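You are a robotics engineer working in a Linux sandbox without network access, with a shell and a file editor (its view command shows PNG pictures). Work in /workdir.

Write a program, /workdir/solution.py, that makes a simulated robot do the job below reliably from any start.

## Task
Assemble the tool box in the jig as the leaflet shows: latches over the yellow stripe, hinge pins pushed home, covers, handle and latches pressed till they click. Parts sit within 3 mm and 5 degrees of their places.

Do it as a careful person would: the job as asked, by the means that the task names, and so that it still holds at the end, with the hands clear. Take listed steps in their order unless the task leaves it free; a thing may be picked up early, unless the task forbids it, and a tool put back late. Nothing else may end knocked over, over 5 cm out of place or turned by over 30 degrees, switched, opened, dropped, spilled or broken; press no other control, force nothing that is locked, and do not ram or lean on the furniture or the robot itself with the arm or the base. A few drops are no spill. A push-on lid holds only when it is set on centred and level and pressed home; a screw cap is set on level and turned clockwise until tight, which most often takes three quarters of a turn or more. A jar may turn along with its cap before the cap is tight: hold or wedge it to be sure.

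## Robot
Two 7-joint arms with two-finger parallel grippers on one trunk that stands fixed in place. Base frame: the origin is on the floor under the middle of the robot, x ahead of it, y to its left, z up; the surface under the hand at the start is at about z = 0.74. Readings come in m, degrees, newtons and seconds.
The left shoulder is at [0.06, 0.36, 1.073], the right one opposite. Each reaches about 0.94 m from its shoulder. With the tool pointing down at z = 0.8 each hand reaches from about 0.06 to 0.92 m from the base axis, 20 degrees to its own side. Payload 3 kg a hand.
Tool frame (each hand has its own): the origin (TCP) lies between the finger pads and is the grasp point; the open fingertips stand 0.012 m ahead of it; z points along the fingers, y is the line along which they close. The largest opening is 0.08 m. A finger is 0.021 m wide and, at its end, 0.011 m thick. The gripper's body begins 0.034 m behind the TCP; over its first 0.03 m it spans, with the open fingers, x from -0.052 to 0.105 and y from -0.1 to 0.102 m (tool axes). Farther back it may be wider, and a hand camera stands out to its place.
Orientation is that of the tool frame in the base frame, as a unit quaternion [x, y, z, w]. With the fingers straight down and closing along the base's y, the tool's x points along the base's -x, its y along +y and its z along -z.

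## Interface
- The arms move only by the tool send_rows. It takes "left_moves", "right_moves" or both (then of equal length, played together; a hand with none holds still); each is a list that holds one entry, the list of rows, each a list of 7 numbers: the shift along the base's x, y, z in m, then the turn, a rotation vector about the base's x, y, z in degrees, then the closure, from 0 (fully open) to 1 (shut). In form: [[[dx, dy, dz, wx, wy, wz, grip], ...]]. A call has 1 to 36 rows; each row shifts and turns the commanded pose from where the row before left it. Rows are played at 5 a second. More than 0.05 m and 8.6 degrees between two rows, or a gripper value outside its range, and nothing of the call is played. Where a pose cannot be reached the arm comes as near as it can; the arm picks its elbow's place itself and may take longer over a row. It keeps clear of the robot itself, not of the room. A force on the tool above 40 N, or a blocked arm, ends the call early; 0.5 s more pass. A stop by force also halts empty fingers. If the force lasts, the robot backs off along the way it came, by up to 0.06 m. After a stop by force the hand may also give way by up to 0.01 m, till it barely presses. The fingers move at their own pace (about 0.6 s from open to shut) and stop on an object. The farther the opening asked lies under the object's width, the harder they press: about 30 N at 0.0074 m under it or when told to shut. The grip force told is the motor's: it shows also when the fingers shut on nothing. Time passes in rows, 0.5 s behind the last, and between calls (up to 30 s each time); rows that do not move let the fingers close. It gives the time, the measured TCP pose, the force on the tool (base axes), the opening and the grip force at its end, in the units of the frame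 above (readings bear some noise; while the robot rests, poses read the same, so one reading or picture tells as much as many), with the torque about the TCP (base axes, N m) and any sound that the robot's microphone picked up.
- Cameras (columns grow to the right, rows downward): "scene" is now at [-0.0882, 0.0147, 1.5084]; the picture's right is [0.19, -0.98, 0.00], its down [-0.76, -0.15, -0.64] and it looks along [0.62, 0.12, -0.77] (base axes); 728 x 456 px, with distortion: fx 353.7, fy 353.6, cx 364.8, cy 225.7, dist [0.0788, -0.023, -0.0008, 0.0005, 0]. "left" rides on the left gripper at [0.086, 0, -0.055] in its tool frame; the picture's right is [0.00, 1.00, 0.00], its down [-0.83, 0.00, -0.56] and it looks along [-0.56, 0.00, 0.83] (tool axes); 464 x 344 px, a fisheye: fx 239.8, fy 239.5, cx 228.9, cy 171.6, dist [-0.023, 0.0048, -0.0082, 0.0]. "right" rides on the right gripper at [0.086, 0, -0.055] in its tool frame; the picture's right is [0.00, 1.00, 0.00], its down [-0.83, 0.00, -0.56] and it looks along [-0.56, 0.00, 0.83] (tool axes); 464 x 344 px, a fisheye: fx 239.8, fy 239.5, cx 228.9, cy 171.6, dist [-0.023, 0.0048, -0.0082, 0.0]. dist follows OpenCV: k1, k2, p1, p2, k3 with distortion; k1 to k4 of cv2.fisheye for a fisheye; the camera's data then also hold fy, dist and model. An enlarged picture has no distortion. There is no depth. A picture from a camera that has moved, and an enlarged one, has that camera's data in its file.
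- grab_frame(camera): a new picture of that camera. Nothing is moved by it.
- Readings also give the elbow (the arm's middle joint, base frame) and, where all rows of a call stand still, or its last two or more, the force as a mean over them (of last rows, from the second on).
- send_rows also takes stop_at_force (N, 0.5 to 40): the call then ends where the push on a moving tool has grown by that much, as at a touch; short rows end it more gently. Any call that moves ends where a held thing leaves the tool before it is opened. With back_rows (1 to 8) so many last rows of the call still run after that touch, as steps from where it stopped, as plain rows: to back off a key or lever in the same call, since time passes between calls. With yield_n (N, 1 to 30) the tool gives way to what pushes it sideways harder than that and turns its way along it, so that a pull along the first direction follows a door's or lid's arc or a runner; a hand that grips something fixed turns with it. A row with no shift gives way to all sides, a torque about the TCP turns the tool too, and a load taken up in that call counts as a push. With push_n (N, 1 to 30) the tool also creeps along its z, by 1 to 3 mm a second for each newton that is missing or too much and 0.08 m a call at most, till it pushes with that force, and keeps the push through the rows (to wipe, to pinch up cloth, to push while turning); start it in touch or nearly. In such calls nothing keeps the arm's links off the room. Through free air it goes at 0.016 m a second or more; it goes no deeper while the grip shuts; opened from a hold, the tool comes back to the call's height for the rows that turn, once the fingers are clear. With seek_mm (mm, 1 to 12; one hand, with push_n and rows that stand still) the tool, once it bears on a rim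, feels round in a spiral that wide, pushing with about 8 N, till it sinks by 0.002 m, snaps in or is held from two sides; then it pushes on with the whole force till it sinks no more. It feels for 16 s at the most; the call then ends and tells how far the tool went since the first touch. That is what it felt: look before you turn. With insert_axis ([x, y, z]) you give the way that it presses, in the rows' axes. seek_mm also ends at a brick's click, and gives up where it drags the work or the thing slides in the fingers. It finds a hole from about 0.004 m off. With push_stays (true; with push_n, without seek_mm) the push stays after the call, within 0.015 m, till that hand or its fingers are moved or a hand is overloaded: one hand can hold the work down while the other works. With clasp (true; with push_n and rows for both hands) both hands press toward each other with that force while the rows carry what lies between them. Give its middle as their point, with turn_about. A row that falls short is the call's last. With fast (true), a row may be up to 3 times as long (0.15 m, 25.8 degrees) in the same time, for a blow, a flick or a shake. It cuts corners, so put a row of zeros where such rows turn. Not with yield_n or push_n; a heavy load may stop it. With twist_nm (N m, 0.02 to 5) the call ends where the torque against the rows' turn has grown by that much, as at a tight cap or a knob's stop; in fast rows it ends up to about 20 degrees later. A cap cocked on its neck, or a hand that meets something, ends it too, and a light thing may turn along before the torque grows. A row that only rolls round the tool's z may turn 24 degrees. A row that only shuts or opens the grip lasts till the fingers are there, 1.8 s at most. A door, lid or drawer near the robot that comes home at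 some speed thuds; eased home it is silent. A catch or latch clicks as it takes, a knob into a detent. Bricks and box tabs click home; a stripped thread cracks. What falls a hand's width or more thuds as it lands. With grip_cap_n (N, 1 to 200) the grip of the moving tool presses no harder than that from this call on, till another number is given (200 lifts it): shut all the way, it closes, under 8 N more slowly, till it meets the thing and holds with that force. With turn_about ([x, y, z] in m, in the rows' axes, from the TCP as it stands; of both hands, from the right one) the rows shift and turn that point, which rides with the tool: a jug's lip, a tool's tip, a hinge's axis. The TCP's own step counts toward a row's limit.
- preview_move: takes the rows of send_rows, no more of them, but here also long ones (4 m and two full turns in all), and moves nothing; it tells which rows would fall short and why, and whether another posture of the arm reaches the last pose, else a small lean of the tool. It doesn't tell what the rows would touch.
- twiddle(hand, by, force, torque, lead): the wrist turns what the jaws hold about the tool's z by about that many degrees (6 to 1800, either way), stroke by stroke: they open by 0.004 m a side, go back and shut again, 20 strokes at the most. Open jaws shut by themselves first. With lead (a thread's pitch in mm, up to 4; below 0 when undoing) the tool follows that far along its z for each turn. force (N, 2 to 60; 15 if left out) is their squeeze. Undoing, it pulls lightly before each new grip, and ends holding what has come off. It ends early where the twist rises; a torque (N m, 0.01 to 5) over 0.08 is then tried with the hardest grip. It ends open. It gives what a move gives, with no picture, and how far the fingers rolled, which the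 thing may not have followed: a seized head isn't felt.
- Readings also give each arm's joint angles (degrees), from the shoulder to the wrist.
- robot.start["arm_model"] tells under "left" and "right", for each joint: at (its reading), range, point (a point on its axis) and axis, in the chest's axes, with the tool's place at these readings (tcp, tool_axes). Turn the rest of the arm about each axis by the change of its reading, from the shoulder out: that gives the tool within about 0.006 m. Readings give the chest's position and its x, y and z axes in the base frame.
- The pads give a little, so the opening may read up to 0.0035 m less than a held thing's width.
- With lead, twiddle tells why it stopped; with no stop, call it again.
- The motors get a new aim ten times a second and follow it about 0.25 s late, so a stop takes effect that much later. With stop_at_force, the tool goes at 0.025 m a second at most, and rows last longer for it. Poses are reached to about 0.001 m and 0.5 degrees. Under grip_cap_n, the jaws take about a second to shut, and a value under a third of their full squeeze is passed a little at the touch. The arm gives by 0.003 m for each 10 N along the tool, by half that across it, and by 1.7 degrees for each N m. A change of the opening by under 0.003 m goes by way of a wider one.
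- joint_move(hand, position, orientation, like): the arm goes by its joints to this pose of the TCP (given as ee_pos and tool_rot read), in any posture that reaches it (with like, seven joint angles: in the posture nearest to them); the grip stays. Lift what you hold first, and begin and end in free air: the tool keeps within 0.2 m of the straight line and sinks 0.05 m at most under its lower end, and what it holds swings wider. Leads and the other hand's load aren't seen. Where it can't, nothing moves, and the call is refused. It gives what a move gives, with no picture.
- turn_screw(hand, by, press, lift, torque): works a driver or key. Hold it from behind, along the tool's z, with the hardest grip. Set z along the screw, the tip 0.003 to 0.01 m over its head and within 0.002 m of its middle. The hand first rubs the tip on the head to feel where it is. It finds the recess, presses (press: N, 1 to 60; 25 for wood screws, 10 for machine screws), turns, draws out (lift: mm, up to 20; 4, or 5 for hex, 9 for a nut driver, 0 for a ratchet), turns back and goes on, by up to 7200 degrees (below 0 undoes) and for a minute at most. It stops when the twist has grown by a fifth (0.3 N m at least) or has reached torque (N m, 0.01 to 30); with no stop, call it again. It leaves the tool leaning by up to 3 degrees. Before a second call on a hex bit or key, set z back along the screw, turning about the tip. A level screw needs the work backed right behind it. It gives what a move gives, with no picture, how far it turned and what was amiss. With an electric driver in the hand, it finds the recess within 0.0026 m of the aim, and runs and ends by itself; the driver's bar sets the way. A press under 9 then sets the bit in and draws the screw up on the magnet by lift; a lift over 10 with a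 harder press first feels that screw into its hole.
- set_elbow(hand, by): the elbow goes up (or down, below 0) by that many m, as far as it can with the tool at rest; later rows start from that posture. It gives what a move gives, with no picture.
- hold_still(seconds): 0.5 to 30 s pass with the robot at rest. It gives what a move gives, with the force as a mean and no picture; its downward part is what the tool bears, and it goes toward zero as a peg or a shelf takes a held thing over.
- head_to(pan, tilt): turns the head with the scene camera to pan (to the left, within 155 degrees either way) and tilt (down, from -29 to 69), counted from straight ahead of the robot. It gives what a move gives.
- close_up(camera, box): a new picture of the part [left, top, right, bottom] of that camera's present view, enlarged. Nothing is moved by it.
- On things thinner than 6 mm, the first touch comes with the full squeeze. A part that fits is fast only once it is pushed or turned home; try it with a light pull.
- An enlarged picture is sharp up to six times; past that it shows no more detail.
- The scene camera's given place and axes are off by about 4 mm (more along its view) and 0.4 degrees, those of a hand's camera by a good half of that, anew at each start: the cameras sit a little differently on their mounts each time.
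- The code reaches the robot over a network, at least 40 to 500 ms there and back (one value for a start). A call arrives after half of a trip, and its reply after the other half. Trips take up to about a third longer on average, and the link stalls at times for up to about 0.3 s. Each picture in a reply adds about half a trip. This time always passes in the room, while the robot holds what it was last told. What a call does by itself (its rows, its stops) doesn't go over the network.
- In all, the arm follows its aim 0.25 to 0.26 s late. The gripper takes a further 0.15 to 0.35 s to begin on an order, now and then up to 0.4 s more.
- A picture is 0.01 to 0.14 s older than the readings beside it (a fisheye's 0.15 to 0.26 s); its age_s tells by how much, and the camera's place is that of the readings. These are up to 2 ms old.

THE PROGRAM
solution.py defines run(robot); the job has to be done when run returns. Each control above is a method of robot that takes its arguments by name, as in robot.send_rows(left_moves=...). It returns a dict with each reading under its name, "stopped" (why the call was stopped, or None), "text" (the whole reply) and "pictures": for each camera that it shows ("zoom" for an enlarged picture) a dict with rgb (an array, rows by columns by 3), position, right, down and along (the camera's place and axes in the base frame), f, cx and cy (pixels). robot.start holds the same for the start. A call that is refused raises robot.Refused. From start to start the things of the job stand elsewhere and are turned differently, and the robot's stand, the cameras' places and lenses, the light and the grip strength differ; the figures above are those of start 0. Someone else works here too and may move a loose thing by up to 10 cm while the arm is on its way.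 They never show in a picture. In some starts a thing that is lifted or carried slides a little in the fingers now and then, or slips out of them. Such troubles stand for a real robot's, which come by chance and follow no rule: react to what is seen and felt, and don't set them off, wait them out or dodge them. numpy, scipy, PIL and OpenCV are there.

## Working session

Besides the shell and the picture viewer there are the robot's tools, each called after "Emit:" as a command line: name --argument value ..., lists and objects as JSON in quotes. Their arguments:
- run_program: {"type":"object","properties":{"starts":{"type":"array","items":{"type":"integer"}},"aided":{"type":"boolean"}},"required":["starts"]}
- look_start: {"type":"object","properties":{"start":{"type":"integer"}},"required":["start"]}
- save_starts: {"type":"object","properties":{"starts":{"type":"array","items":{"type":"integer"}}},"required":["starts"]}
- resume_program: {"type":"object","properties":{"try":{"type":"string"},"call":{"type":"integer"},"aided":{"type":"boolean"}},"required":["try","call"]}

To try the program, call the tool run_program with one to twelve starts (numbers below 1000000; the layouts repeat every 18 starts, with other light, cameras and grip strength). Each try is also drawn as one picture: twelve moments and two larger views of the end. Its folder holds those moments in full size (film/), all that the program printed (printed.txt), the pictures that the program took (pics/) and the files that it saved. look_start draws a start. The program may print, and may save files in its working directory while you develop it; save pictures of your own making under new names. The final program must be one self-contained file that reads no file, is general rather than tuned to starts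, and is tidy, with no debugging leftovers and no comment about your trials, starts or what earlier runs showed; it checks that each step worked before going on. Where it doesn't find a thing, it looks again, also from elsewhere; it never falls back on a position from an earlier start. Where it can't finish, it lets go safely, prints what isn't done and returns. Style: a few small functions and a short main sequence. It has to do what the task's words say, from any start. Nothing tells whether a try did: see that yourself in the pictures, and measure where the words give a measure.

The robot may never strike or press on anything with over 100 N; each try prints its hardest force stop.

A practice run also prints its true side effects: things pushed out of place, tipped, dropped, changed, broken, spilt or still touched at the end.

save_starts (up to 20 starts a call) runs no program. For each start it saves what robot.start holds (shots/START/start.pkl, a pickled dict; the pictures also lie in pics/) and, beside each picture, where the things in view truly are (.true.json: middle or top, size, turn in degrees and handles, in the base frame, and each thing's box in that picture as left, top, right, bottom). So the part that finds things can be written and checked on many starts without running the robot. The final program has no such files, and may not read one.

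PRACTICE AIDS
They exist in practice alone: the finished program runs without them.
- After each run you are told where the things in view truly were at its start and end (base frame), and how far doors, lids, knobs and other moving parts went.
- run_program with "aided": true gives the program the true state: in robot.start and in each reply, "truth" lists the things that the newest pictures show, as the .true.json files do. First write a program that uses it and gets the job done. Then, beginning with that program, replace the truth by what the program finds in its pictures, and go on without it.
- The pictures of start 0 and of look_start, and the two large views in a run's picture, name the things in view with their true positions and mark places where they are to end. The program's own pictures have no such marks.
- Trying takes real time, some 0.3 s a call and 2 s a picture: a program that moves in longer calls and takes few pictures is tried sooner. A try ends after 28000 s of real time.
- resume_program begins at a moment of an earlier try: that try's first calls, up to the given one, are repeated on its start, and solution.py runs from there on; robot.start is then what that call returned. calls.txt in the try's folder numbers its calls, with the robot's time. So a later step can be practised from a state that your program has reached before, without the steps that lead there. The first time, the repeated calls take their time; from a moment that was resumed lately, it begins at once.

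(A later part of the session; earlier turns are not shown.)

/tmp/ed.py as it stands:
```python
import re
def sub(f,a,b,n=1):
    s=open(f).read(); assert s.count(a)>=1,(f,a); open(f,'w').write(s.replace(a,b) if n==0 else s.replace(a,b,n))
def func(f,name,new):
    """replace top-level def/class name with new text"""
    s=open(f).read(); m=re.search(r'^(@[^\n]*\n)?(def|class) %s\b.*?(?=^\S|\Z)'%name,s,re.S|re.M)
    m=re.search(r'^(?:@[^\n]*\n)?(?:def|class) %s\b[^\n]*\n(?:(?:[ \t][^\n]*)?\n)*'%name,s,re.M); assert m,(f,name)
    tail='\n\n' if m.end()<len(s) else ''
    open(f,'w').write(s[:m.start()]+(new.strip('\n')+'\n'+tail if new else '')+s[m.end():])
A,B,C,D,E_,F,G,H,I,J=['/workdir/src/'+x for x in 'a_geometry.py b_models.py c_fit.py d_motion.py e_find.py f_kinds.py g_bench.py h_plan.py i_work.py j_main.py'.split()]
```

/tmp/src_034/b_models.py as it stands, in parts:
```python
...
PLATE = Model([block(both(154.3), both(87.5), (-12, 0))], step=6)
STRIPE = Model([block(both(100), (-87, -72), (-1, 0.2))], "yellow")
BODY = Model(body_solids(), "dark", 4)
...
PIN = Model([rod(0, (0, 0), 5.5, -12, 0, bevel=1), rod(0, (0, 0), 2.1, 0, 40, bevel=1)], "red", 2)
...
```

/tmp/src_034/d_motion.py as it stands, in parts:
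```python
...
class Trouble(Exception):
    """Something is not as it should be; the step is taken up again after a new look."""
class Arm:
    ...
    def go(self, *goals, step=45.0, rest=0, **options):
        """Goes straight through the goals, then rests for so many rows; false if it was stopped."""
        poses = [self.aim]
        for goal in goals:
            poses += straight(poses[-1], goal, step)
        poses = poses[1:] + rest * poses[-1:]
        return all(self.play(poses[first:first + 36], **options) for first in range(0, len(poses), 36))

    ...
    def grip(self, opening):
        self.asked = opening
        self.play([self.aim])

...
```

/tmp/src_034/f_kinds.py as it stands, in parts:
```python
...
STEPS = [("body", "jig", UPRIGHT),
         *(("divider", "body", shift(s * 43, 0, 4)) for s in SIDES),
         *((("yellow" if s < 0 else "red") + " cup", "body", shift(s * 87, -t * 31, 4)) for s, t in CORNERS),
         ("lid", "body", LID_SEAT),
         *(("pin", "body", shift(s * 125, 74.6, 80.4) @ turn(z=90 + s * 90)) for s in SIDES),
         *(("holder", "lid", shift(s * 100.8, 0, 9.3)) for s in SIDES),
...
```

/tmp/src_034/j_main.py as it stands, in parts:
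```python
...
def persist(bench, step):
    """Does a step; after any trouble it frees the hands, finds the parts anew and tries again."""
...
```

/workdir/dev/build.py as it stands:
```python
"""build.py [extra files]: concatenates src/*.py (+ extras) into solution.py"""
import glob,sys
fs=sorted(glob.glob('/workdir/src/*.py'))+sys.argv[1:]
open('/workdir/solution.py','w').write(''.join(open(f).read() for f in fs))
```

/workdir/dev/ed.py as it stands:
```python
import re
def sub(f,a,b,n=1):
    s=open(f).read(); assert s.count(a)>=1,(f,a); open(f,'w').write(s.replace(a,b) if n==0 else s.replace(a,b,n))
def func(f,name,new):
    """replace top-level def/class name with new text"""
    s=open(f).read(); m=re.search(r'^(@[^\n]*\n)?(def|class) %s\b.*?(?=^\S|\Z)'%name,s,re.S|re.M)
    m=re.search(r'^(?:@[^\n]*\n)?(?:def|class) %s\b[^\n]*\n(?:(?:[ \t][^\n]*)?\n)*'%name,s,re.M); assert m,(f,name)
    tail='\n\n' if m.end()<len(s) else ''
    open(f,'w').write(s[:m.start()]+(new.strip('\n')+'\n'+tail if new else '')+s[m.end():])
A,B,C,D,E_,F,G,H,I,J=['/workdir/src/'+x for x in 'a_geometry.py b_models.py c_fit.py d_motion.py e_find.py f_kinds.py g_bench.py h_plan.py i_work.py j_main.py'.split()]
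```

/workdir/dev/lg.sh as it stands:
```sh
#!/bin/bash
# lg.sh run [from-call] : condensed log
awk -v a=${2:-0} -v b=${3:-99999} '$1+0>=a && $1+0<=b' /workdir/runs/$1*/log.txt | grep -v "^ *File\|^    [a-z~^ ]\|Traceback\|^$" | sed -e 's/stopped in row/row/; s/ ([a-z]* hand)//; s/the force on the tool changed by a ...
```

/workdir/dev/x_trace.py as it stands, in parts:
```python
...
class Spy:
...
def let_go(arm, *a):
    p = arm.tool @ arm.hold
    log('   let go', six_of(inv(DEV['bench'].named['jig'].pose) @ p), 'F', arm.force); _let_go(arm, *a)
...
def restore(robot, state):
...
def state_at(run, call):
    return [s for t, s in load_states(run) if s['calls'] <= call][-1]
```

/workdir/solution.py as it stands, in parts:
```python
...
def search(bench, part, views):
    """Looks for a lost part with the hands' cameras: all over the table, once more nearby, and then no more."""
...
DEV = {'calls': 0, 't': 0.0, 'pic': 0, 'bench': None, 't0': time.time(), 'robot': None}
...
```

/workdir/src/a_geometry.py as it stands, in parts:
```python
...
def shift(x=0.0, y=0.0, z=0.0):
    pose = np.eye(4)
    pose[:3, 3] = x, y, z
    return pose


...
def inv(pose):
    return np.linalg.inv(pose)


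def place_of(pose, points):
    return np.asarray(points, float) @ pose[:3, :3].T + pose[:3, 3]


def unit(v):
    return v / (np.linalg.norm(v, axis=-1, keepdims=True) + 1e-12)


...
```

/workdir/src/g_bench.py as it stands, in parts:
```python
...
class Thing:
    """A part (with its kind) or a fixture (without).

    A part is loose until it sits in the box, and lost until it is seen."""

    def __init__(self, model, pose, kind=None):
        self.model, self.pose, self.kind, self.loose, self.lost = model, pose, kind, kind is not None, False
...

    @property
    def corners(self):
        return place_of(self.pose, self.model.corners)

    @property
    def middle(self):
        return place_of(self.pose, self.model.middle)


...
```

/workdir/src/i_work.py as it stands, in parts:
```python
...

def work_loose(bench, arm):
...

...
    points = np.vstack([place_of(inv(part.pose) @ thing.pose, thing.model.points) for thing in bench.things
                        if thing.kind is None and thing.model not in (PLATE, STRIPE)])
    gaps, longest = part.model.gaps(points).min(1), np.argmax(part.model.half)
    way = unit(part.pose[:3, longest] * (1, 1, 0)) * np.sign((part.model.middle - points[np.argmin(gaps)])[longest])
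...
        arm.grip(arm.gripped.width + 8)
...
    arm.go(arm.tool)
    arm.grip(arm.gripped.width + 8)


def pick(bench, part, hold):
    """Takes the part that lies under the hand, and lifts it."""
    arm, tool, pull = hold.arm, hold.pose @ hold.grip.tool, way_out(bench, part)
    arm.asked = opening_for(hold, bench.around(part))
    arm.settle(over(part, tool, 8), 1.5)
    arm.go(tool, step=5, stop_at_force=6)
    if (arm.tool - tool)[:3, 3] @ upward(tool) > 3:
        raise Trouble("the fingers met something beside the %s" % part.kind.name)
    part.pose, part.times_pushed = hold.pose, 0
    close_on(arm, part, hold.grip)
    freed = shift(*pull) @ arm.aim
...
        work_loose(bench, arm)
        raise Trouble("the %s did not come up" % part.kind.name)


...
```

```bash
cd /workdir && python - <<'E'
exec(open('/workdir/dev/ed.py').read())
func(I,'work_loose','''
def work_loose(bench, arm):
    """Draws the part in the hand lengthwise off a fixture that it is caught on, with a moderate pull, and lets go.

    Where one finger can draw it alone, the other stands off, so that the part may spring free."""
    part, start, arm.load = arm.load, arm.tool, None
    points = np.vstack([place_of(inv(part.pose) @ thing.pose, thing.model.points) for thing in bench.things
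                        if thing.kind is None and thing.model not in (PLATE, STRIPE)])
    gaps, longest = part.model.gaps(points).min(1), np.argmax(part.model.half)
    way = unit(part.pose[:3, longest] * (1, 1, 0)) * np.sign((part.model.middle - points[np.argmin(gaps)])[longest])
    if abs(way @ start[:3, 1]) > 0.7:
        arm.grip(arm.gripped.width + 8)
    for _ in range(60 if gaps.min() < 2 and part.model not in (BODY, PIN) else 0):
        if (arm.tool - start)[:3, 3] @ way < 18:
            arm.go(shift(*way * (25 + arm.force @ way) / 7) @ arm.aim, step=2, rest=6)
    arm.go(arm.tool)
    arm.grip(arm.gripped.width + 8)
''')
sub(I,'''    for _ in range(2):
        if part.caught:
            work_loose(bench, arm)
        freed = shift(*pull) @ arm.aim
        part.caught = not arm.go(freed, shift(z=12) @ freed, step=4, stop_at_force=20)
        if not part.caught:
            return
    let_go(arm)
    raise Trouble("the %s did not come up" % part.kind.name)
''','''    freed = shift(*pull) @ arm.aim
    if not arm.go(freed, shift(z=12) @ freed, step=4, stop_at_force=20):
        work_loose(bench, arm)
        raise Trouble("the %s did not come up" % part.kind.name)
''')
sub(G,"self.times_moved, self.times_pushed, self.times_missed, self.caught = 0, 0, 0, False","self.times_moved = self.times_pushed = self.times_missed = 0")
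sub(G,"A part is loose until it sits in the box, lost until it is seen, and caught if it would not come up.","A part is loose until it sits in the box, and lost until it is seen.")
E
grep -n "caught\|times_missed\|islice" src/*.py; awk 'length>120' src/*.py
grep -l "TOUCH" runs/03[24]_*/log.txt >/dev/null; for r in runs/029_* runs/03[24]_*; do awk -v r=$r '$3=="closed"{c=$1} /TOUCH/ && $1==c+1 {print r, $1}' $r/log.txt; done
cat > dev/x_loose.py <<'E'


def run(robot):
    b = restore(Spy(robot), state_at('034_start68', 160))
    persist(b, STEPS[0]); print('BODY IN')
E
python dev/build.py dev/x_trace.py dev/x_loose.py
```

```text
src/a_geometry.py:10:from itertools import islice, product
src/g_bench.py:13:        self.times_moved = self.times_pushed = self.times_missed = 0
src/g_bench.py:288:    for around in islice(places_to_look(bench, part, views), (None, 3, 0)[min(part.times_missed, 2)]):
src/g_bench.py:294:                part.pose, part.lost, part.times_missed = pose, False, 0
src/g_bench.py:296:    part.times_missed += 1
src/i_work.py:57:    """Draws the part in the hand lengthwise off a fixture that it is caught on, with a moderate pull, and lets go.
runs/029_start32 120
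runs/029_start32 303
runs/032_start50 183
runs/034_start68 184
```

Emit:
resume_program --try "034_start68" --call 160

```text
start 68: the program ran to its end; ended at 582 s after 151 calls; force stops 2, the hardest at 40 N; side effects: none; picture: runs/039_start68/film.png
truly, at the start (base frame, m): tool box body middle [0.729, 0.303, 0.784], turned -89.0 degrees; small box lid middle [0.819, -0.398, 0.756], turned -83.0 degrees; divider middle [0.538, 0.137, 0.772], turned -90.0 degrees; divider middle [0.538, 0.093, 0.772], turned -90.0 degrees; parts cup middle [0.567, 0.462, 0.769], turned 74.0 degrees; parts cup middle [0.492, 0.285, 0.769], turned -66.0 degrees; parts cup middle [0.589, 0.346, 0.769], turned -82.0 degrees; parts cup middle [0.595, 0.236, 0.769], turned -82.0 degrees; hinge pin middle [0.525, 0.032, 0.765], turned -90.0 degrees; bit holder middle [0.522, -0.283, 0.747], turned -47.0 degrees; hinge pin middle [0.525, -0.012, 0.765], turned -90.0 degrees; bit holder middle [0.464, -0.071, 0.747], turned -173.0 degrees; compartment cover middle [0.608, -0.39, 0.75], turned -102.0 degrees; clip latch middle [0.824, -0.082, 0.754], turned 45.0 degrees; compartment cover middle [0.519, -0.57, 0.75], turned 152.0 degrees; clip latch middle [0.808, -0.165, 0.758], turned 103.0 degrees
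truly, at the end (base frame, m): tool box body middle [0.718, -0.05, 0.796], turned -90.0 degrees; small box lid middle [0.819, -0.398, 0.756], turned -83.0 degrees; divider middle [0.538, 0.137, 0.772], turned -90.0 degrees; divider middle [0.538, 0.093, 0.772], turned -90.0 degrees; parts cup middle [0.567, 0.462, 0.769], turned 74.0 degrees; parts cup middle [0.492, 0.285, 0.769], turned -66.0 degrees; parts cup middle [0.589, 0.346, 0.769], turned -82.0 degrees; parts cup middle [0.595, 0.236, 0.769], turned -82.0 degrees; hinge pin middle [0.525, 0.032, 0.765], turned -90.0 degrees; bit holder middle [0.522, -0.283, 0.747], turned -47.0 degrees; hinge pin middle [0.525, -0.012, 0.765], turned -90.0 degrees; bit holder middle [0.464, -0.071, 0.747], turned -173.0 degrees; compartment cover middle [0.608, -0.39, 0.75], turned -102.0 degrees; clip latch middle [0.652, -0.501, 0.747], turned 90.0 degrees; compartment cover middle [0.519, -0.57, 0.75], turned 152.0 degrees; clip latch middle [0.648, -0.294, 0.747], turned -120.0 degrees
211 the latch did not come up
275 the body has slipped out of the fingers
BODY IN
```

```bash
cd /workdir && W=175 dev/lg.sh 039_start68 176 262 | grep -v " fit \|study\|search\|=== "; awk '$1+0>=184 && $1+0<=212' runs/039_start68/all.txt | sed 's/  */ /g' | cut -d'[' -f1-3 | cut -d' ' -f1,4- | cut -c1-62 | awk 'NR%2==1 || NR>20'
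```

```text
176 318.0 set_aside LATCH@[808 -165 758]
180 329.7 pick LATCH@[808 -165 758] Hold(right c15.8 w13 at [815 -167 771] spin -76 lean [14 2] post [11 67 0 56 17 56 78])
183 337.3 closed 11.3 of 12.7 F [2.8 0.8 -0.4]
184 339.2 ! right row 5: TOUCH [] at [814.7 -166 770.8] F [2.0, 0.1, -0.1] w 11.3
207 387.9 ! right row 7: the force on the tool passed its limit at 40 N (the readings are from after the stop) ['heard: thud, thud'] at [828.6 -163.3 775.4] F [1.0, -0.1, 3.1]
208 389.6 ! right row 3: the force on the tool passed its limit at 40 N (the readings are from after the stop) [] at [831.2 -163.3 774.8] F [-0.3, 0.8, -1.0] w 34.7
211 394.3 TROUBLE the latch did not come up
245 441.5 examined latch [237, 241, 245] [829.3 -159.5 760.4] (array([836.2, -157.5, 753.8]), [-0.01, 0.98, -0.21], 105) real 10
245 441.5 set_aside LATCH@[836 -158 754]
249 464.1 pick LATCH@[837 -158 753] Hold(right c6.6 w40 at [835 -158 764] spin -164 lean [3 -12] post [14 65 0 63 0 38 -180])
252 473.4 closed 39.4 of 40 F [0.6 -0.2 0.6]
253 475.1 set_down Hold(right c0.8 w40 at [651 -296 756] spin -29 lean [12 21] post [2 45 0 96 14 58 22])
259 488.3 ! right row 8: TOUCH [] at [650.5 -296 756.8] F [0.4, 1.2, 1.0] w 39.4
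259 488.3 let go [229.4 -93 -12.6 88 -23.3 -23.7] F [0.4 1.2 1]
184 5 20 [ 814.7 -166. 770.8] [2.0, 0.1, -0.1] 11.3 
186 8 [ 818. -166. 771.] [0.2, -0.1, -0.3] 20.3 
188 8 [ 821.2 -164.8 771. ] [-13.9, -2.2, 4.4] 23.4 
190 7 [ 822.1 -164.4 770.9] [-16.9, -4.6, 4.0] 24.6 
192 7 [ 823.3 -164.2 771. ] [-21.9, -3.9, 6.7] 25.8 
194 7 [ 824. -163.8 771.3] [-22.3, -3.6, 5.5] 25.5 
196 7 [ 824.8 -163.7 771.3] [-22.5, -3.6, 6.6] 25.6 
198 7 [ 825.3 -163.6 771.5] [-19.7, -3.6, 6.1] 25.7 
200 7 [ 826.2 -163.4 771.7] [-23.7, -4.6, 5.7] 25.9 
202 7 [ 827. -163.4 771.7] [-27.1, -5.0, 9.2] 26.0 
204 7 [ 827.4 -163. 771.9] [-23.8, -5.9, 8.4] 26.0 
205 7 [ 827.9 -163.1 772. ] [-23.5, -4.8, 8.7] 26.0 
206 7 [ 828.3 -163. 772.1] [-27.4, -5.8, 9.9] 26.0 
207 7 [ 828.6 -163.3 775.4] [1.0, -0.1, 3.1] 34.5 
208 8 [ 831.2 -163.3 774.8] [-0.3, 0.8, -1.0] 34.7 
209 8 [ 834.3 -162.6 775.5] [0.7, 0.7, -0.1] 20.9 
210 1 [ 834.3 -162.6 775.5] [-1.0, -0.4, 0.0] 20.9 
211 1 [ 834.3 -162.6 775.5] [-0.5, -0.1, 0.5] 20.9 
212 3 [ 380.6 541. 1149.9] [0.6, -1.2, -0.2] 79.8 
```

```bash
cd /workdir && python dev/build.py && cp -r src /tmp/src_040 && cp solution.py /tmp/solution_040.py && python - <<'E'
import ast,re
s=open('/workdir/solution.py').read(); t=ast.parse(s)
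print(len(s.split('\n')),'lines; max width',max(map(len,s.split('\n'))))
print([l.strip() for l in s.split('\n') if re.search(r'print\(|open\(|pickle|\blog\(|DEV|truth|start \d|run \d|trial run',l)])
names=[n.name for n in t.body if isinstance(n,(ast.FunctionDef,ast.ClassDef))]+[x.id for n in t.body if isinstance(n,ast.Assign) for tg in n.targets for x in ast.walk(tg) if isinstance(x,ast.Name)]
print('unused',[n for n in names if len(re.findall(r'\b%s\b'%n,s))<2])
exec(compile(s,'solution.py','exec'),{})
E
```

```text
2008 lines; max width 120
['return found.outline + 0.6 * found.inner + 0.4 * np.log(explained), levelled(model, pose)', 'def footprint(model, pose, corner, cell):', 'cv2.fillConvexPoly(free, footprint(model, inv(jig) @ pose, low, cell), 0)', 'outline = footprint(part.model, pose, -reach * cell, cell)', 'print("Stopped because %s. Not done: %s." % (trouble, ", ".join(step[0] for step in steps)))']
unused ['run']
```

Emit:
run_program --starts '[86,89,73,76,77,79,83,84,72,75,80,87]'

```text
start 86: the program ran to its end; ended at 1664 s after 844 calls; force stops 2, the hardest at 40 N; side effects: none; picture: runs/040_start86/film.png
truly, at the start (base frame, m): tool box body middle [0.729, 0.303, 0.784], turned -89.0 degrees; small box lid middle [0.819, -0.398, 0.756], turned -83.0 degrees; divider middle [0.538, 0.137, 0.772], turned -90.0 degrees; divider middle [0.538, 0.093, 0.772], turned -90.0 degrees; parts cup middle [0.568, 0.462, 0.769], turned 74.0 degrees; parts cup middle [0.493, 0.285, 0.769], turned -67.0 degrees; parts cup middle [0.589, 0.345, 0.769], turned -82.0 degrees; parts cup middle [0.595, 0.236, 0.769], turned -82.0 degrees; hinge pin middle [0.525, 0.032, 0.765], turned -90.0 degrees; bit holder middle [0.522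, -0.284, 0.747], turned -47.0 degrees; hinge pin middle [0.525, -0.012, 0.765], turned -90.0 degrees; bit holder middle [0.464, -0.071, 0.747], turned -173.0 degrees; compartment cover middle [0.608, -0.39, 0.75], turned -102.0 degrees; clip latch middle [0.824, -0.082, 0.754], turned 45.0 degrees; compartment cover middle [0.519, -0.57, 0.75], turned 152.0 degrees; clip latch middle [0.808, -0.165, 0.758], turned 103.0 degrees
truly, at the end (base frame, m): tool box body middle [0.719, -0.05, 0.796], turned -90.0 degrees; small box lid middle [0.718, -0.05, 0.832], turned -90.0 degrees; divider middle [0.716, -0.093, 0.784], turned -90.0 degrees; divider middle [0.715, -0.007, 0.784], turned 90.0 degrees; parts cup middle [0.746, 0.037, 0.785], turned -90.0 degrees; parts cup middle [0.684, 0.037, 0.785], turned 90.0 degrees; parts cup middle [0.686, -0.138, 0.785], turned 90.0 degrees; parts cup middle [0.747, -0.138, 0.785], turned -90.0 degrees; hinge pin middle [0.79, -0.161, 0.831], turned 0.0 degrees; bit holder middle [0.716, 0.05, 0.833], turned 90.0 degrees; hinge pin middle [0.789, 0.061, 0.832], turned -179.0 degrees; bit holder middle [0.715, -0.15, 0.833], turned 90.0 degrees; compartment cover middle [0.716, 0.05, 0.854], turned 90.0 degrees; clip latch middle [0.643, -0.125, 0.832], turned -90.0 degrees; compartment cover middle [0.716, -0.15, 0.854], turned -90.0 degrees; clip latch middle [0.643, 0.025, 0.832], turned -90.0 degrees

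start 89: the program ran to its end; ended at 1140 s after 649 calls; force stops 0; side effects: none; picture: runs/040_start89/film.png
truly, at the start (base frame, m): tool box body middle [0.805, 0.333, 0.784], turned -177.0 degrees; small box lid middle [0.715, -0.452, 0.756], turned -81.0 degrees; divider middle [0.488, 0.137, 0.772], turned -90.0 degrees; divider middle [0.488, 0.093, 0.772], turned -90.0 degrees; parts cup middle [0.608, 0.23, 0.769], turned 90.0 degrees; parts cup middle [0.532, 0.492, 0.769], turned 165.0 degrees; parts cup middle [0.446, 0.359, 0.769], turned -107.0 degrees; parts cup middle [0.481, 0.249, 0.769], turned -150.0 degrees; hinge pin middle [0.475, 0.032, 0.765], turned -90.0 degrees; bit holder middle [0.421, -0.017, 0.747], turned -142.0 degrees; hinge pin middle [0.475, -0.012, 0.765], turned -90.0 degrees; bit holder middle [0.464, -0.556, 0.747], turned -87.0 degrees; compartment cover middle [0.468, -0.388, 0.75], turned -88.0 degrees; clip latch middle [0.78, -0.211, 0.753], turned 29.0 degrees; compartment cover middle [0.524, -0.483, 0.75], turned -84.0 degrees; clip latch middle [0.56, -0.3, 0.747], turned -125.0 degrees
truly, at the end (base frame, m): tool box body middle [0.669, -0.05, 0.796], turned -90.0 degrees; small box lid middle [0.668, -0.05, 0.832], turned -90.0 degrees; divider middle [0.665, -0.007, 0.784], turned -90.0 degrees; divider middle [0.665, -0.093, 0.784], turned -90.0 degrees; parts cup middle [0.696, 0.037, 0.785], turned -90.0 degrees; parts cup middle [0.635, 0.037, 0.785], turned 90.0 degrees; parts cup middle [0.634, -0.138, 0.785], turned 90.0 degrees; parts cup middle [0.697, -0.137, 0.785], turned 90.0 degrees; hinge pin middle [0.739, 0.061, 0.831], turned -180.0 degrees; bit holder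 middle [0.666, -0.15, 0.833], turned 90.0 degrees; hinge pin middle [0.739, -0.161, 0.832], turned 0.0 degrees; compartment cover middle [0.666, -0.15, 0.854], turned -90.0 degrees; clip latch middle [0.593, -0.125, 0.832], turned -89.0 degrees; compartment cover middle [0.665, 0.05, 0.854], turned 90.0 degrees; clip latch middle [0.592, 0.025, 0.832], turned -90.0 degrees; short handle middle [0.665, -0.05, 0.851], turned -90.0 degrees

start 73: the program ran to its end; ended at 2683 s after 1319 calls; force stops 0; side effects: none; picture: runs/040_start73/film.png
truly, at the start (base frame, m): tool box body middle [0.891, 0.481, 0.784], turned 36.0 degrees; small box lid middle [0.841, -0.314, 0.756], turned -116.0 degrees; divider middle [0.588, 0.287, 0.772], turned -90.0 degrees; divider middle [0.588, 0.243, 0.772], turned -90.0 degrees; parts cup middle [0.594, 0.492, 0.769], turned -5.0 degrees; parts cup middle [0.536, 0.384, 0.769], turned 159.0 degrees; parts cup middle [0.549, 0.597, 0.769], turned 14.0 degrees; parts cup middle [0.658, 0.396, 0.769], turned -90.0 degrees; hinge pin middle [0.575, 0.182, 0.765], turned -90.0 degrees; bit holder middle [0.623, -0.108, 0.747], turned -86.0 degrees; hinge pin middle [0.575, 0.138, 0.765], turned -90.0 degrees; bit holder middle [0.597, -0.162, 0.747], turned -88.0 degrees; compartment cover middle [0.571, -0.224, 0.75], turned -86.0 degrees; clip latch middle [0.642, 0.336, 0.747], turned 88.0 degrees; compartment cover middle [0.608, -0.352, 0.75], turned -102.0 degrees; clip latch middle [0.519, -0.061, 0.75], turned 160.0 degrees
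truly, at the end (base frame, m): tool box body middle [0.824, 0.528, 0.784], turned -180.0 degrees; small box lid middle [0.841, -0.314, 0.756], turned -116.0 degrees; divider middle [0.588, 0.287, 0.772], turned -90.0 degrees; divider middle [0.588, 0.243, 0.772], turned -90.0 degrees; parts cup middle [0.594, 0.492, 0.769], turned -5.0 degrees; parts cup middle [0.536, 0.384, 0.769], turned 159.0 degrees; parts cup middle [0.549, 0.597, 0.769], turned 14.0 degrees; parts cup middle [0.658, 0.396, 0.769], turned -90.0 degrees; hinge pin middle [0.575, 0.182, 0.765], turned -90.0 degrees; bit holder middle [0.623, -0.108, 0.747], turned -86.0 degrees; hinge pin middle [0.575, 0.138, 0.765], turned -90.0 degrees; bit holder middle [0.597, -0.162, 0.747], turned -88.0 degrees; compartment cover middle [0.571, -0.224, 0.75], turned -86.0 degrees; clip latch middle [0.642, 0.336, 0.747], turned 88.0 degrees; compartment cover middle [0.608, -0.352, 0.75], turned -102.0 degrees; clip latch middle [0.519, -0.061, 0.75], turned 160.0 degrees
Stopped because the fingers met something beside the body. Not done: body, divider, divider, yellow cup, yellow cup, red cup, red cup, lid, pin, pin, holder, holder, cover, cover, handle, latch, latch.

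start 76: the program ran to its end; ended at 1251 s after 672 calls; force stops 0; side effects: none; picture: runs/040_start76/film.png
truly, at the start (base frame, m): tool box body middle [0.656, 0.296, 0.784], turned 87.0 degrees; small box lid middle [0.66, -0.399, 0.756], turned -102.0 degrees; divider middle [0.438, 0.137, 0.772], turned -90.0 degrees; divider middle [0.438, 0.093, 0.772], turned -90.0 degrees; parts cup middle [0.391, 0.477, 0.769], turned -88.0 degrees; parts cup middle [0.388, 0.213, 0.769], turned -92.0 degrees; parts cup middle [0.521, 0.364, 0.769], turned -82.0 degrees; parts cup middle [0.51, 0.222, 0.769], turned -74.0 degrees; hinge pin middle [0.425, 0.032, 0.765], turned -90.0 degrees; bit holder middle [0.357, -0.261, 0.747], turned -160.0 degrees; hinge pin middle [0.425, -0.012, 0.765], turned -90.0 degrees; bit holder middle [0.368, -0.022, 0.747], turned 158.0 degrees; compartment cover middle [0.454, -0.358, 0.75], turned -93.0 degrees; clip latch middle [0.437, -0.106, 0.75], turned -9.0 degrees; compartment cover middle [0.503, -0.517, 0.75], turned 174.0 degrees; clip latch middle [0.331, -0.153, 0.747], turned -150.0 degrees
truly, at the end (base frame, m): tool box body middle [0.619, -0.05, 0.796], turned -90.0 degrees; small box lid middle [0.618, -0.05, 0.832], turned -90.0 degrees; divider middle [0.616, -0.006, 0.784], turned -90.0 degrees; divider middle [0.616, -0.093, 0.784], turned -90.0 degrees; parts cup middle [0.586, 0.037, 0.785], turned -90.0 degrees; parts cup middle [0.646, 0.038, 0.785], turned 90.0 degrees; parts cup middle [0.585, -0.137, 0.785], turned 90.0 degrees; parts cup middle [0.647, -0.137, 0.785], turned 90.0 degrees; hinge pin middle [0.689, 0.061, 0.832], turned -179.0 degrees; hinge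 pin middle [0.69, -0.161, 0.832], turned 0.0 degrees; bit holder middle [0.616, -0.15, 0.833], turned 90.0 degrees; compartment cover middle [0.615, 0.05, 0.854], turned -90.0 degrees; clip latch middle [0.543, 0.025, 0.832], turned -90.0 degrees; compartment cover middle [0.616, -0.15, 0.854], turned -90.0 degrees; clip latch middle [0.543, -0.125, 0.832], turned -90.0 degrees; short handle middle [0.616, -0.05, 0.851], turned -90.0 degrees

start 77: the program ran to its end; ended at 1527 s after 874 calls; force stops 0; side effects: none; picture: runs/040_start77/film.png
truly, at the start (base frame, m): tool box body middle [0.76, 0.347, 0.784], turned 169.0 degrees; small box lid middle [0.705, -0.356, 0.756], turned 92.0 degrees; divider middle [0.488, 0.187, 0.772], turned -90.0 degrees; divider middle [0.488, 0.143, 0.772], turned -90.0 degrees; parts cup middle [0.538, 0.534, 0.769], turned -101.0 degrees; parts cup middle [0.445, 0.302, 0.769], turned -104.0 degrees; parts cup middle [0.54, 0.423, 0.769], turned -92.0 degrees; parts cup middle [0.567, 0.291, 0.769], turned -89.0 degrees; hinge pin middle [0.475, 0.082, 0.765], turned -90.0 degrees; bit holder middle [0.522, -0.201, 0.747], turned -86.0 degrees; hinge pin middle [0.475, 0.038, 0.765], turned -90.0 degrees; bit holder middle [0.491, -0.254, 0.747], turned -90.0 degrees; compartment cover middle [0.485, -0.342, 0.75], turned -81.0 degrees; clip latch middle [0.53, 0.029, 0.747], turned 3.0 degrees; compartment cover middle [0.53, -0.5, 0.75], turned -35.0 degrees; clip latch middle [0.41, -0.22, 0.747], turned -5.0 degrees
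truly, at the end (base frame, m): tool box body middle [0.669, -0.001, 0.796], turned -90.0 degrees; small box lid middle [0.667, -0.001, 0.832], turned -90.0 degrees; divider middle [0.664, -0.044, 0.784], turned -90.0 degrees; divider middle [0.664, 0.043, 0.784], turned -90.0 degrees; parts cup middle [0.694, 0.087, 0.785], turned 90.0 degrees; parts cup middle [0.633, 0.086, 0.785], turned -90.0 degrees; parts cup middle [0.633, -0.089, 0.785], turned 90.0 degrees; parts cup middle [0.695, -0.088, 0.785], turned 90.0 degrees; hinge pin middle [0.739, -0.112, 0.832], turned 180.0 degrees; bit holder middle [0.665, 0.099, 0.833], turned 90.0 degrees; hinge pin middle [0.739, 0.111, 0.832], turned -179.0 degrees; bit holder middle [0.665, -0.101, 0.833], turned -90.0 degrees; compartment cover middle [0.665, 0.099, 0.854], turned 90.0 degrees; clip latch middle [0.592, 0.074, 0.832], turned -90.0 degrees; compartment cover middle [0.665, -0.101, 0.854], turned -90.0 degrees; clip latch middle [0.592, -0.076, 0.832], turned -90.0 degrees

start 79: the program ran to its end; ended at 1136 s after 671 calls; force stops 0; side effects: none; picture: runs/040_start79/film.png
truly, at the start (base frame, m): tool box body middle [0.668, 0.456, 0.784], turned -79.0 degrees; small box lid middle [0.69, -0.343, 0.756], turned 169.0 degrees; divider middle [0.438, 0.237, 0.772], turned -90.0 degrees; divider middle [0.438, 0.193, 0.772], turned -90.0 degrees; parts cup middle [0.444, 0.452, 0.769], turned 171.0 degrees; parts cup middle [0.405, 0.323, 0.769], turned -109.0 degrees; parts cup middle [0.442, 0.589, 0.769], turned 38.0 degrees; parts cup middle [0.506, 0.31, 0.769], turned -98.0 degrees; hinge pin middle [0.425, 0.132, 0.765], turned -90.0 degrees; bit holder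 middle [0.531, -0.16, 0.747], turned -80.0 degrees; hinge pin middle [0.425, 0.088, 0.765], turned -90.0 degrees; bit holder middle [0.417, -0.192, 0.747], turned 84.0 degrees; compartment cover middle [0.439, -0.286, 0.75], turned -86.0 degrees; clip latch middle [0.683, -0.181, 0.747], turned -30.0 degrees; compartment cover middle [0.421, -0.426, 0.75], turned 142.0 degrees; clip latch middle [0.373, -0.011, 0.75], turned 165.0 degrees
truly, at the end (base frame, m): tool box body middle [0.62, 0.05, 0.796], turned -90.0 degrees; small box lid middle [0.619, 0.05, 0.832], turned -90.0 degrees; divider middle [0.616, 0.008, 0.784], turned -90.0 degrees; divider middle [0.616, 0.094, 0.784], turned -90.0 degrees; parts cup middle [0.585, 0.137, 0.785], turned 90.0 degrees; parts cup middle [0.645, 0.138, 0.785], turned -90.0 degrees; parts cup middle [0.585, -0.037, 0.785], turned 90.0 degrees; parts cup middle [0.647, -0.037, 0.785], turned 90.0 degrees; hinge pin middle [0.69, -0.061, 0.832], turned -1.0 degrees; bit holder middle [0.616, -0.05, 0.833], turned 90.0 degrees; hinge pin middle [0.69, 0.162, 0.832], turned -179.0 degrees; bit holder middle [0.616, 0.15, 0.833], turned 90.0 degrees; compartment cover middle [0.616, 0.15, 0.854], turned 90.0 degrees; clip latch middle [0.543, 0.125, 0.832], turned -90.0 degrees; compartment cover middle [0.616, -0.05, 0.854], turned 90.0 degrees; clip latch middle [0.543, -0.025, 0.832], turned -90.0 degrees

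start 83: the program ran to its end; ended at 1424 s after 682 calls; force stops 0; side effects: none; picture: runs/040_start83/film.png
truly, at the start (base frame, m): tool box body middle [0.693, 0.537, 0.784], turned 98.0 degrees; small box lid middle [0.739, -0.279, 0.756], turned -12.0 degrees; divider middle [0.438, 0.287, 0.772], turned -90.0 degrees; divider middle [0.438, 0.243, 0.772], turned -90.0 degrees; parts cup middle [0.41, 0.598, 0.769], turned 8.0 degrees; parts cup middle [0.383, 0.391, 0.769], turned 121.0 degrees; parts cup middle [0.523, 0.522, 0.769], turned -103.0 degrees; parts cup middle [0.55, 0.351, 0.769], turned -93.0 degrees; hinge pin middle [0.425, 0.182, 0.765], turned -90.0 degrees; bit holder middle [0.514, -0.135, 0.747], turned 160.0 degrees; hinge pin middle [0.425, 0.138, 0.765], turned -90.0 degrees; bit holder middle [0.533, -0.294, 0.747], turned 164.0 degrees; compartment cover middle [0.413, -0.231, 0.75], turned -91.0 degrees; clip latch middle [0.468, -0.016, 0.747], turned 38.0 degrees; compartment cover middle [0.424, -0.371, 0.75], turned 147.0 degrees; clip latch middle [0.342, 0.059, 0.747], turned -83.0 degrees
truly, at the end (base frame, m): tool box body middle [0.619, 0.1, 0.796], turned -90.0 degrees; small box lid middle [0.618, 0.1, 0.832], turned -90.0 degrees; divider middle [0.616, 0.057, 0.784], turned 90.0 degrees; divider middle [0.616, 0.143, 0.784], turned -90.0 degrees; parts cup middle [0.646, 0.188, 0.785], turned 90.0 degrees; parts cup middle [0.585, 0.188, 0.785], turned 90.0 degrees; parts cup middle [0.584, 0.013, 0.785], turned -90.0 degrees; parts cup middle [0.647, 0.013, 0.785], turned 90.0 degrees; hinge pin middle [0.689, 0.212, 0.832], turned 179.0 degrees; bit holder middle [0.616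, -0.001, 0.833], turned -89.0 degrees; hinge pin middle [0.69, -0.011, 0.832], turned 0.0 degrees; bit holder middle [0.615, 0.2, 0.833], turned -90.0 degrees; compartment cover middle [0.615, 0.2, 0.854], turned 90.0 degrees; clip latch middle [0.542, 0.174, 0.832], turned -90.0 degrees; compartment cover middle [0.616, 0.0, 0.854], turned 90.0 degrees; clip latch middle [0.543, 0.024, 0.832], turned -90.0 degrees

start 84: the program ran to its end; ended at 1104 s after 670 calls; force stops 0; side effects: none; picture: runs/040_start84/film.png
truly, at the start (base frame, m): tool box body middle [0.715, 0.418, 0.784], turned 138.0 degrees; small box lid middle [0.613, -0.259, 0.756], turned -89.0 degrees; divider middle [0.438, 0.237, 0.772], turned -90.0 degrees; divider middle [0.438, 0.193, 0.772], turned -90.0 degrees; parts cup middle [0.462, 0.453, 0.769], turned -85.0 degrees; parts cup middle [0.393, 0.335, 0.769], turned -84.0 degrees; parts cup middle [0.444, 0.584, 0.769], turned 78.0 degrees; parts cup middle [0.498, 0.345, 0.769], turned -61.0 degrees; hinge pin middle [0.425, 0.132, 0.765], turned -90.0 degrees; bit holder middle [0.425, -0.124, 0.747], turned 116.0 degrees; hinge pin middle [0.425, 0.088, 0.765], turned -90.0 degrees; bit holder middle [0.348, -0.113, 0.747], turned -175.0 degrees; compartment cover middle [0.465, -0.279, 0.75], turned -172.0 degrees; clip latch middle [0.379, -0.266, 0.747], turned 93.0 degrees; compartment cover middle [0.424, -0.455, 0.75], turned 129.0 degrees; clip latch middle [0.352, 0.112, 0.747], turned -87.0 degrees
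truly, at the end (base frame, m): tool box body middle [0.619, 0.051, 0.796], turned -90.0 degrees; small box lid middle [0.618, 0.051, 0.832], turned -90.0 degrees; divider middle [0.616, 0.008, 0.784], turned -90.0 degrees; divider middle [0.616, 0.094, 0.784], turned -90.0 degrees; parts cup middle [0.585, 0.137, 0.785], turned -90.0 degrees; parts cup middle [0.646, 0.139, 0.785], turned -90.0 degrees; parts cup middle [0.585, -0.037, 0.785], turned 90.0 degrees; parts cup middle [0.646, -0.036, 0.785], turned 90.0 degrees; hinge pin middle [0.689, 0.162, 0.832], turned -180.0 degrees; bit holder middle [0.616, -0.049, 0.833], turned 90.0 degrees; hinge pin middle [0.689, -0.061, 0.832], turned 0.0 degrees; bit holder middle [0.615, 0.151, 0.833], turned -90.0 degrees; compartment cover middle [0.615, 0.151, 0.854], turned 90.0 degrees; clip latch middle [0.543, -0.024, 0.832], turned -90.0 degrees; compartment cover middle [0.616, -0.049, 0.854], turned 90.0 degrees; clip latch middle [0.542, 0.126, 0.832], turned -89.0 degrees

start 72: the program ran to its end; ended at 1119 s after 672 calls; force stops 0; side effects: none; picture: runs/040_start72/film.png
truly, at the start (base frame, m): tool box body middle [0.753, 0.48, 0.784], turned -99.0 degrees; small box lid middle [0.655, -0.254, 0.756], turned -103.0 degrees; divider middle [0.438, 0.287, 0.772], turned -90.0 degrees; divider middle [0.438, 0.243, 0.772], turned -90.0 degrees; parts cup middle [0.39, 0.564, 0.769], turned -149.0 degrees; parts cup middle [0.397, 0.419, 0.769], turned 24.0 degrees; parts cup middle [0.529, 0.526, 0.769], turned -91.0 degrees; parts cup middle [0.584, 0.391, 0.769], turned -51.0 degrees; hinge pin middle [0.425, 0.182, 0.765], turned -90.0 degrees; bit holder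 middle [0.454, -0.324, 0.747], turned -85.0 degrees; hinge pin middle [0.425, 0.138, 0.765], turned -90.0 degrees; bit holder middle [0.467, -0.165, 0.747], turned -86.0 degrees; compartment cover middle [0.431, -0.232, 0.75], turned -92.0 degrees; clip latch middle [0.369, -0.023, 0.75], turned -176.0 degrees; compartment cover middle [0.46, -0.396, 0.75], turned 94.0 degrees; clip latch middle [0.405, -0.021, 0.777], turned -90.0 degrees
truly, at the end (base frame, m): tool box body middle [0.62, 0.1, 0.796], turned -90.0 degrees; small box lid middle [0.618, 0.1, 0.832], turned -90.0 degrees; divider middle [0.616, 0.057, 0.784], turned 90.0 degrees; divider middle [0.616, 0.144, 0.784], turned -90.0 degrees; parts cup middle [0.647, 0.188, 0.785], turned -90.0 degrees; parts cup middle [0.584, 0.188, 0.785], turned 90.0 degrees; parts cup middle [0.585, 0.013, 0.785], turned -90.0 degrees; parts cup middle [0.646, 0.013, 0.785], turned 90.0 degrees; hinge pin middle [0.69, 0.212, 0.832], turned -179.0 degrees; hinge pin middle [0.69, -0.011, 0.832], turned 0.0 degrees; bit holder middle [0.616, 0.0, 0.833], turned -90.0 degrees; compartment cover middle [0.616, 0.201, 0.854], turned 90.0 degrees; clip latch middle [0.543, 0.025, 0.832], turned -90.0 degrees; compartment cover middle [0.616, 0.0, 0.854], turned 90.0 degrees; clip latch middle [0.543, 0.175, 0.832], turned -90.0 degrees; short handle middle [0.616, 0.1, 0.851], turned -90.0 degrees

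start 75: the program ran to its end; ended at 1522 s after 856 calls; force stops 0; side effects: none; picture: runs/040_start75/film.png
truly, at the start (base frame, m): tool box body middle [0.747, 0.329, 0.784], turned -88.0 degrees; small box lid middle [0.927, -0.348, 0.756], turned 137.0 degrees; divider middle [0.538, 0.187, 0.772], turned -90.0 degrees; divider middle [0.538, 0.143, 0.772], turned -90.0 degrees; parts cup middle [0.493, 0.503, 0.769], turned -119.0 degrees; parts cup middle [0.498, 0.264, 0.769], turned 16.0 degrees; parts cup middle [0.594, 0.446, 0.769], turned 2.0 degrees; parts cup middle [0.612, 0.3, 0.769], turned -99.0 degrees; hinge pin middle [0.525, 0.082, 0.765], turned -90.0 degrees; bit holder middle [0.598, 0.057, 0.747], turned -2.0 degrees; hinge pin middle [0.525, 0.038, 0.765], turned -90.0 degrees; bit holder middle [0.623, -0.217, 0.747], turned 28.0 degrees; compartment cover middle [0.582, -0.345, 0.75], turned -89.0 degrees; clip latch middle [0.578, -0.05, 0.747], turned -123.0 degrees; compartment cover middle [0.542, -0.526, 0.75], turned -11.0 degrees; clip latch middle [0.573, -0.133, 0.747], turned 90.0 degrees
truly, at the end (base frame, m): tool box body middle [0.72, 0.0, 0.796], turned -90.0 degrees; small box lid middle [0.719, 0.0, 0.832], turned -90.0 degrees; divider middle [0.716, 0.043, 0.784], turned 90.0 degrees; divider middle [0.715, -0.043, 0.784], turned -90.0 degrees; parts cup middle [0.685, 0.086, 0.785], turned -90.0 degrees; parts cup middle [0.746, 0.086, 0.785], turned -90.0 degrees; parts cup middle [0.684, -0.087, 0.785], turned 90.0 degrees; parts cup middle [0.747, -0.088, 0.785], turned 90.0 degrees; hinge pin middle [0.79, 0.111, 0.832], turned -180.0 degrees; bit holder middle [0.715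, 0.1, 0.833], turned 90.0 degrees; hinge pin middle [0.79, -0.111, 0.832], turned 0.0 degrees; bit holder middle [0.716, -0.1, 0.833], turned -90.0 degrees; compartment cover middle [0.716, 0.1, 0.854], turned 90.0 degrees; clip latch middle [0.643, 0.075, 0.832], turned -90.0 degrees; compartment cover middle [0.716, -0.101, 0.854], turned -90.0 degrees; clip latch middle [0.643, -0.075, 0.832], turned -90.0 degrees

start 80: the program ran to its end; ended at 1455 s after 757 calls; force stops 0; side effects: none; picture: runs/040_start80/film.png
truly, at the start (base frame, m): tool box body middle [0.808, 0.328, 0.784], turned -76.0 degrees; small box lid middle [0.788, -0.432, 0.756], turned 79.0 degrees; divider middle [0.588, 0.187, 0.772], turned -90.0 degrees; divider middle [0.588, 0.143, 0.772], turned -90.0 degrees; parts cup middle [0.599, 0.501, 0.769], turned -98.0 degrees; parts cup middle [0.529, 0.292, 0.769], turned -29.0 degrees; parts cup middle [0.615, 0.4, 0.769], turned -78.0 degrees; parts cup middle [0.638, 0.265, 0.769], turned -108.0 degrees; hinge pin middle [0.575, 0.082, 0.765], turned -90.0 degrees; bit holder middle [0.576, -0.213, 0.747], turned 90.0 degrees; hinge pin middle [0.575, 0.038, 0.765], turned -90.0 degrees; bit holder middle [0.582, -0.284, 0.747], turned -87.0 degrees; compartment cover middle [0.582, -0.356, 0.75], turned -86.0 degrees; clip latch middle [0.742, -0.163, 0.757], turned -28.0 degrees; compartment cover middle [0.583, -0.493, 0.75], turned 108.0 degrees; clip latch middle [0.596, -0.122, 0.75], turned -23.0 degrees
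truly, at the end (base frame, m): tool box body middle [0.77, 0.0, 0.796], turned -90.0 degrees; small box lid middle [0.769, 0.001, 0.832], turned -90.0 degrees; divider middle [0.766, -0.042, 0.784], turned -90.0 degrees; divider middle [0.766, 0.043, 0.784], turned 90.0 degrees; parts cup middle [0.796, 0.088, 0.785], turned 91.0 degrees; parts cup middle [0.735, 0.088, 0.785], turned 90.0 degrees; parts cup middle [0.735, -0.087, 0.785], turned 90.0 degrees; parts cup middle [0.796, -0.087, 0.785], turned 90.0 degrees; hinge pin middle [0.84, -0.111, 0.832], turned -1.0 degrees; bit holder middle [0.766, 0.101, 0.833], turned -90.0 degrees; hinge pin middle [0.84, 0.112, 0.832], turned -179.0 degrees; bit holder middle [0.766, -0.1, 0.833], turned 90.0 degrees; compartment cover middle [0.766, 0.101, 0.854], turned 90.0 degrees; clip latch middle [0.693, 0.076, 0.832], turned -90.0 degrees; compartment cover middle [0.766, -0.1, 0.854], turned -90.0 degrees; clip latch middle [0.693, -0.074, 0.832], turned -90.0 degrees

start 87: the program ran to its end; ended at 1276 s after 721 calls; force stops 0; side effects: none; picture: runs/040_start87/film.png
truly, at the start (base frame, m): tool box body middle [0.724, 0.26, 0.784], turned -85.0 degrees; small box lid middle [0.664, -0.373, 0.756], turned -94.0 degrees; divider middle [0.488, 0.137, 0.772], turned -90.0 degrees; divider middle [0.488, 0.093, 0.772], turned -90.0 degrees; parts cup middle [0.434, 0.31, 0.769], turned -91.0 degrees; parts cup middle [0.451, 0.197, 0.769], turned 179.0 degrees; parts cup middle [0.497, 0.503, 0.769], turned 153.0 degrees; parts cup middle [0.57, 0.319, 0.769], turned -111.0 degrees; hinge pin middle [0.475, 0.032, 0.765], turned -90.0 degrees; bit holder middle [0.488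, -0.232, 0.747], turned -83.0 degrees; hinge pin middle [0.475, -0.012, 0.765], turned -90.0 degrees; bit holder middle [0.504, -0.315, 0.747], turned -79.0 degrees; compartment cover middle [0.475, -0.394, 0.75], turned -95.0 degrees; clip latch middle [0.539, -0.011, 0.747], turned 5.0 degrees; compartment cover middle [0.468, -0.576, 0.75], turned 143.0 degrees; clip latch middle [0.405, -0.059, 0.749], turned 104.0 degrees
truly, at the end (base frame, m): tool box body middle [0.669, -0.05, 0.796], turned -90.0 degrees; small box lid middle [0.668, -0.05, 0.832], turned -90.0 degrees; divider middle [0.666, -0.007, 0.784], turned -90.0 degrees; divider middle [0.665, -0.093, 0.784], turned -90.0 degrees; parts cup middle [0.635, 0.036, 0.785], turned -90.0 degrees; parts cup middle [0.696, 0.037, 0.785], turned -90.0 degrees; parts cup middle [0.634, -0.138, 0.785], turned -90.0 degrees; parts cup middle [0.696, -0.137, 0.785], turned 90.0 degrees; hinge pin middle [0.739, 0.062, 0.831], turned -180.0 degrees; bit holder middle [0.665, 0.049, 0.833], turned 90.0 degrees; hinge pin middle [0.739, -0.161, 0.832], turned 1.0 degrees; bit holder middle [0.666, -0.151, 0.833], turned -90.0 degrees; compartment cover middle [0.665, 0.05, 0.854], turned 90.0 degrees; clip latch middle [0.592, -0.126, 0.832], turned -89.0 degrees; compartment cover middle [0.666, -0.151, 0.854], turned 91.0 degrees; clip latch middle [0.592, 0.024, 0.832], turned -90.0 degrees
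```

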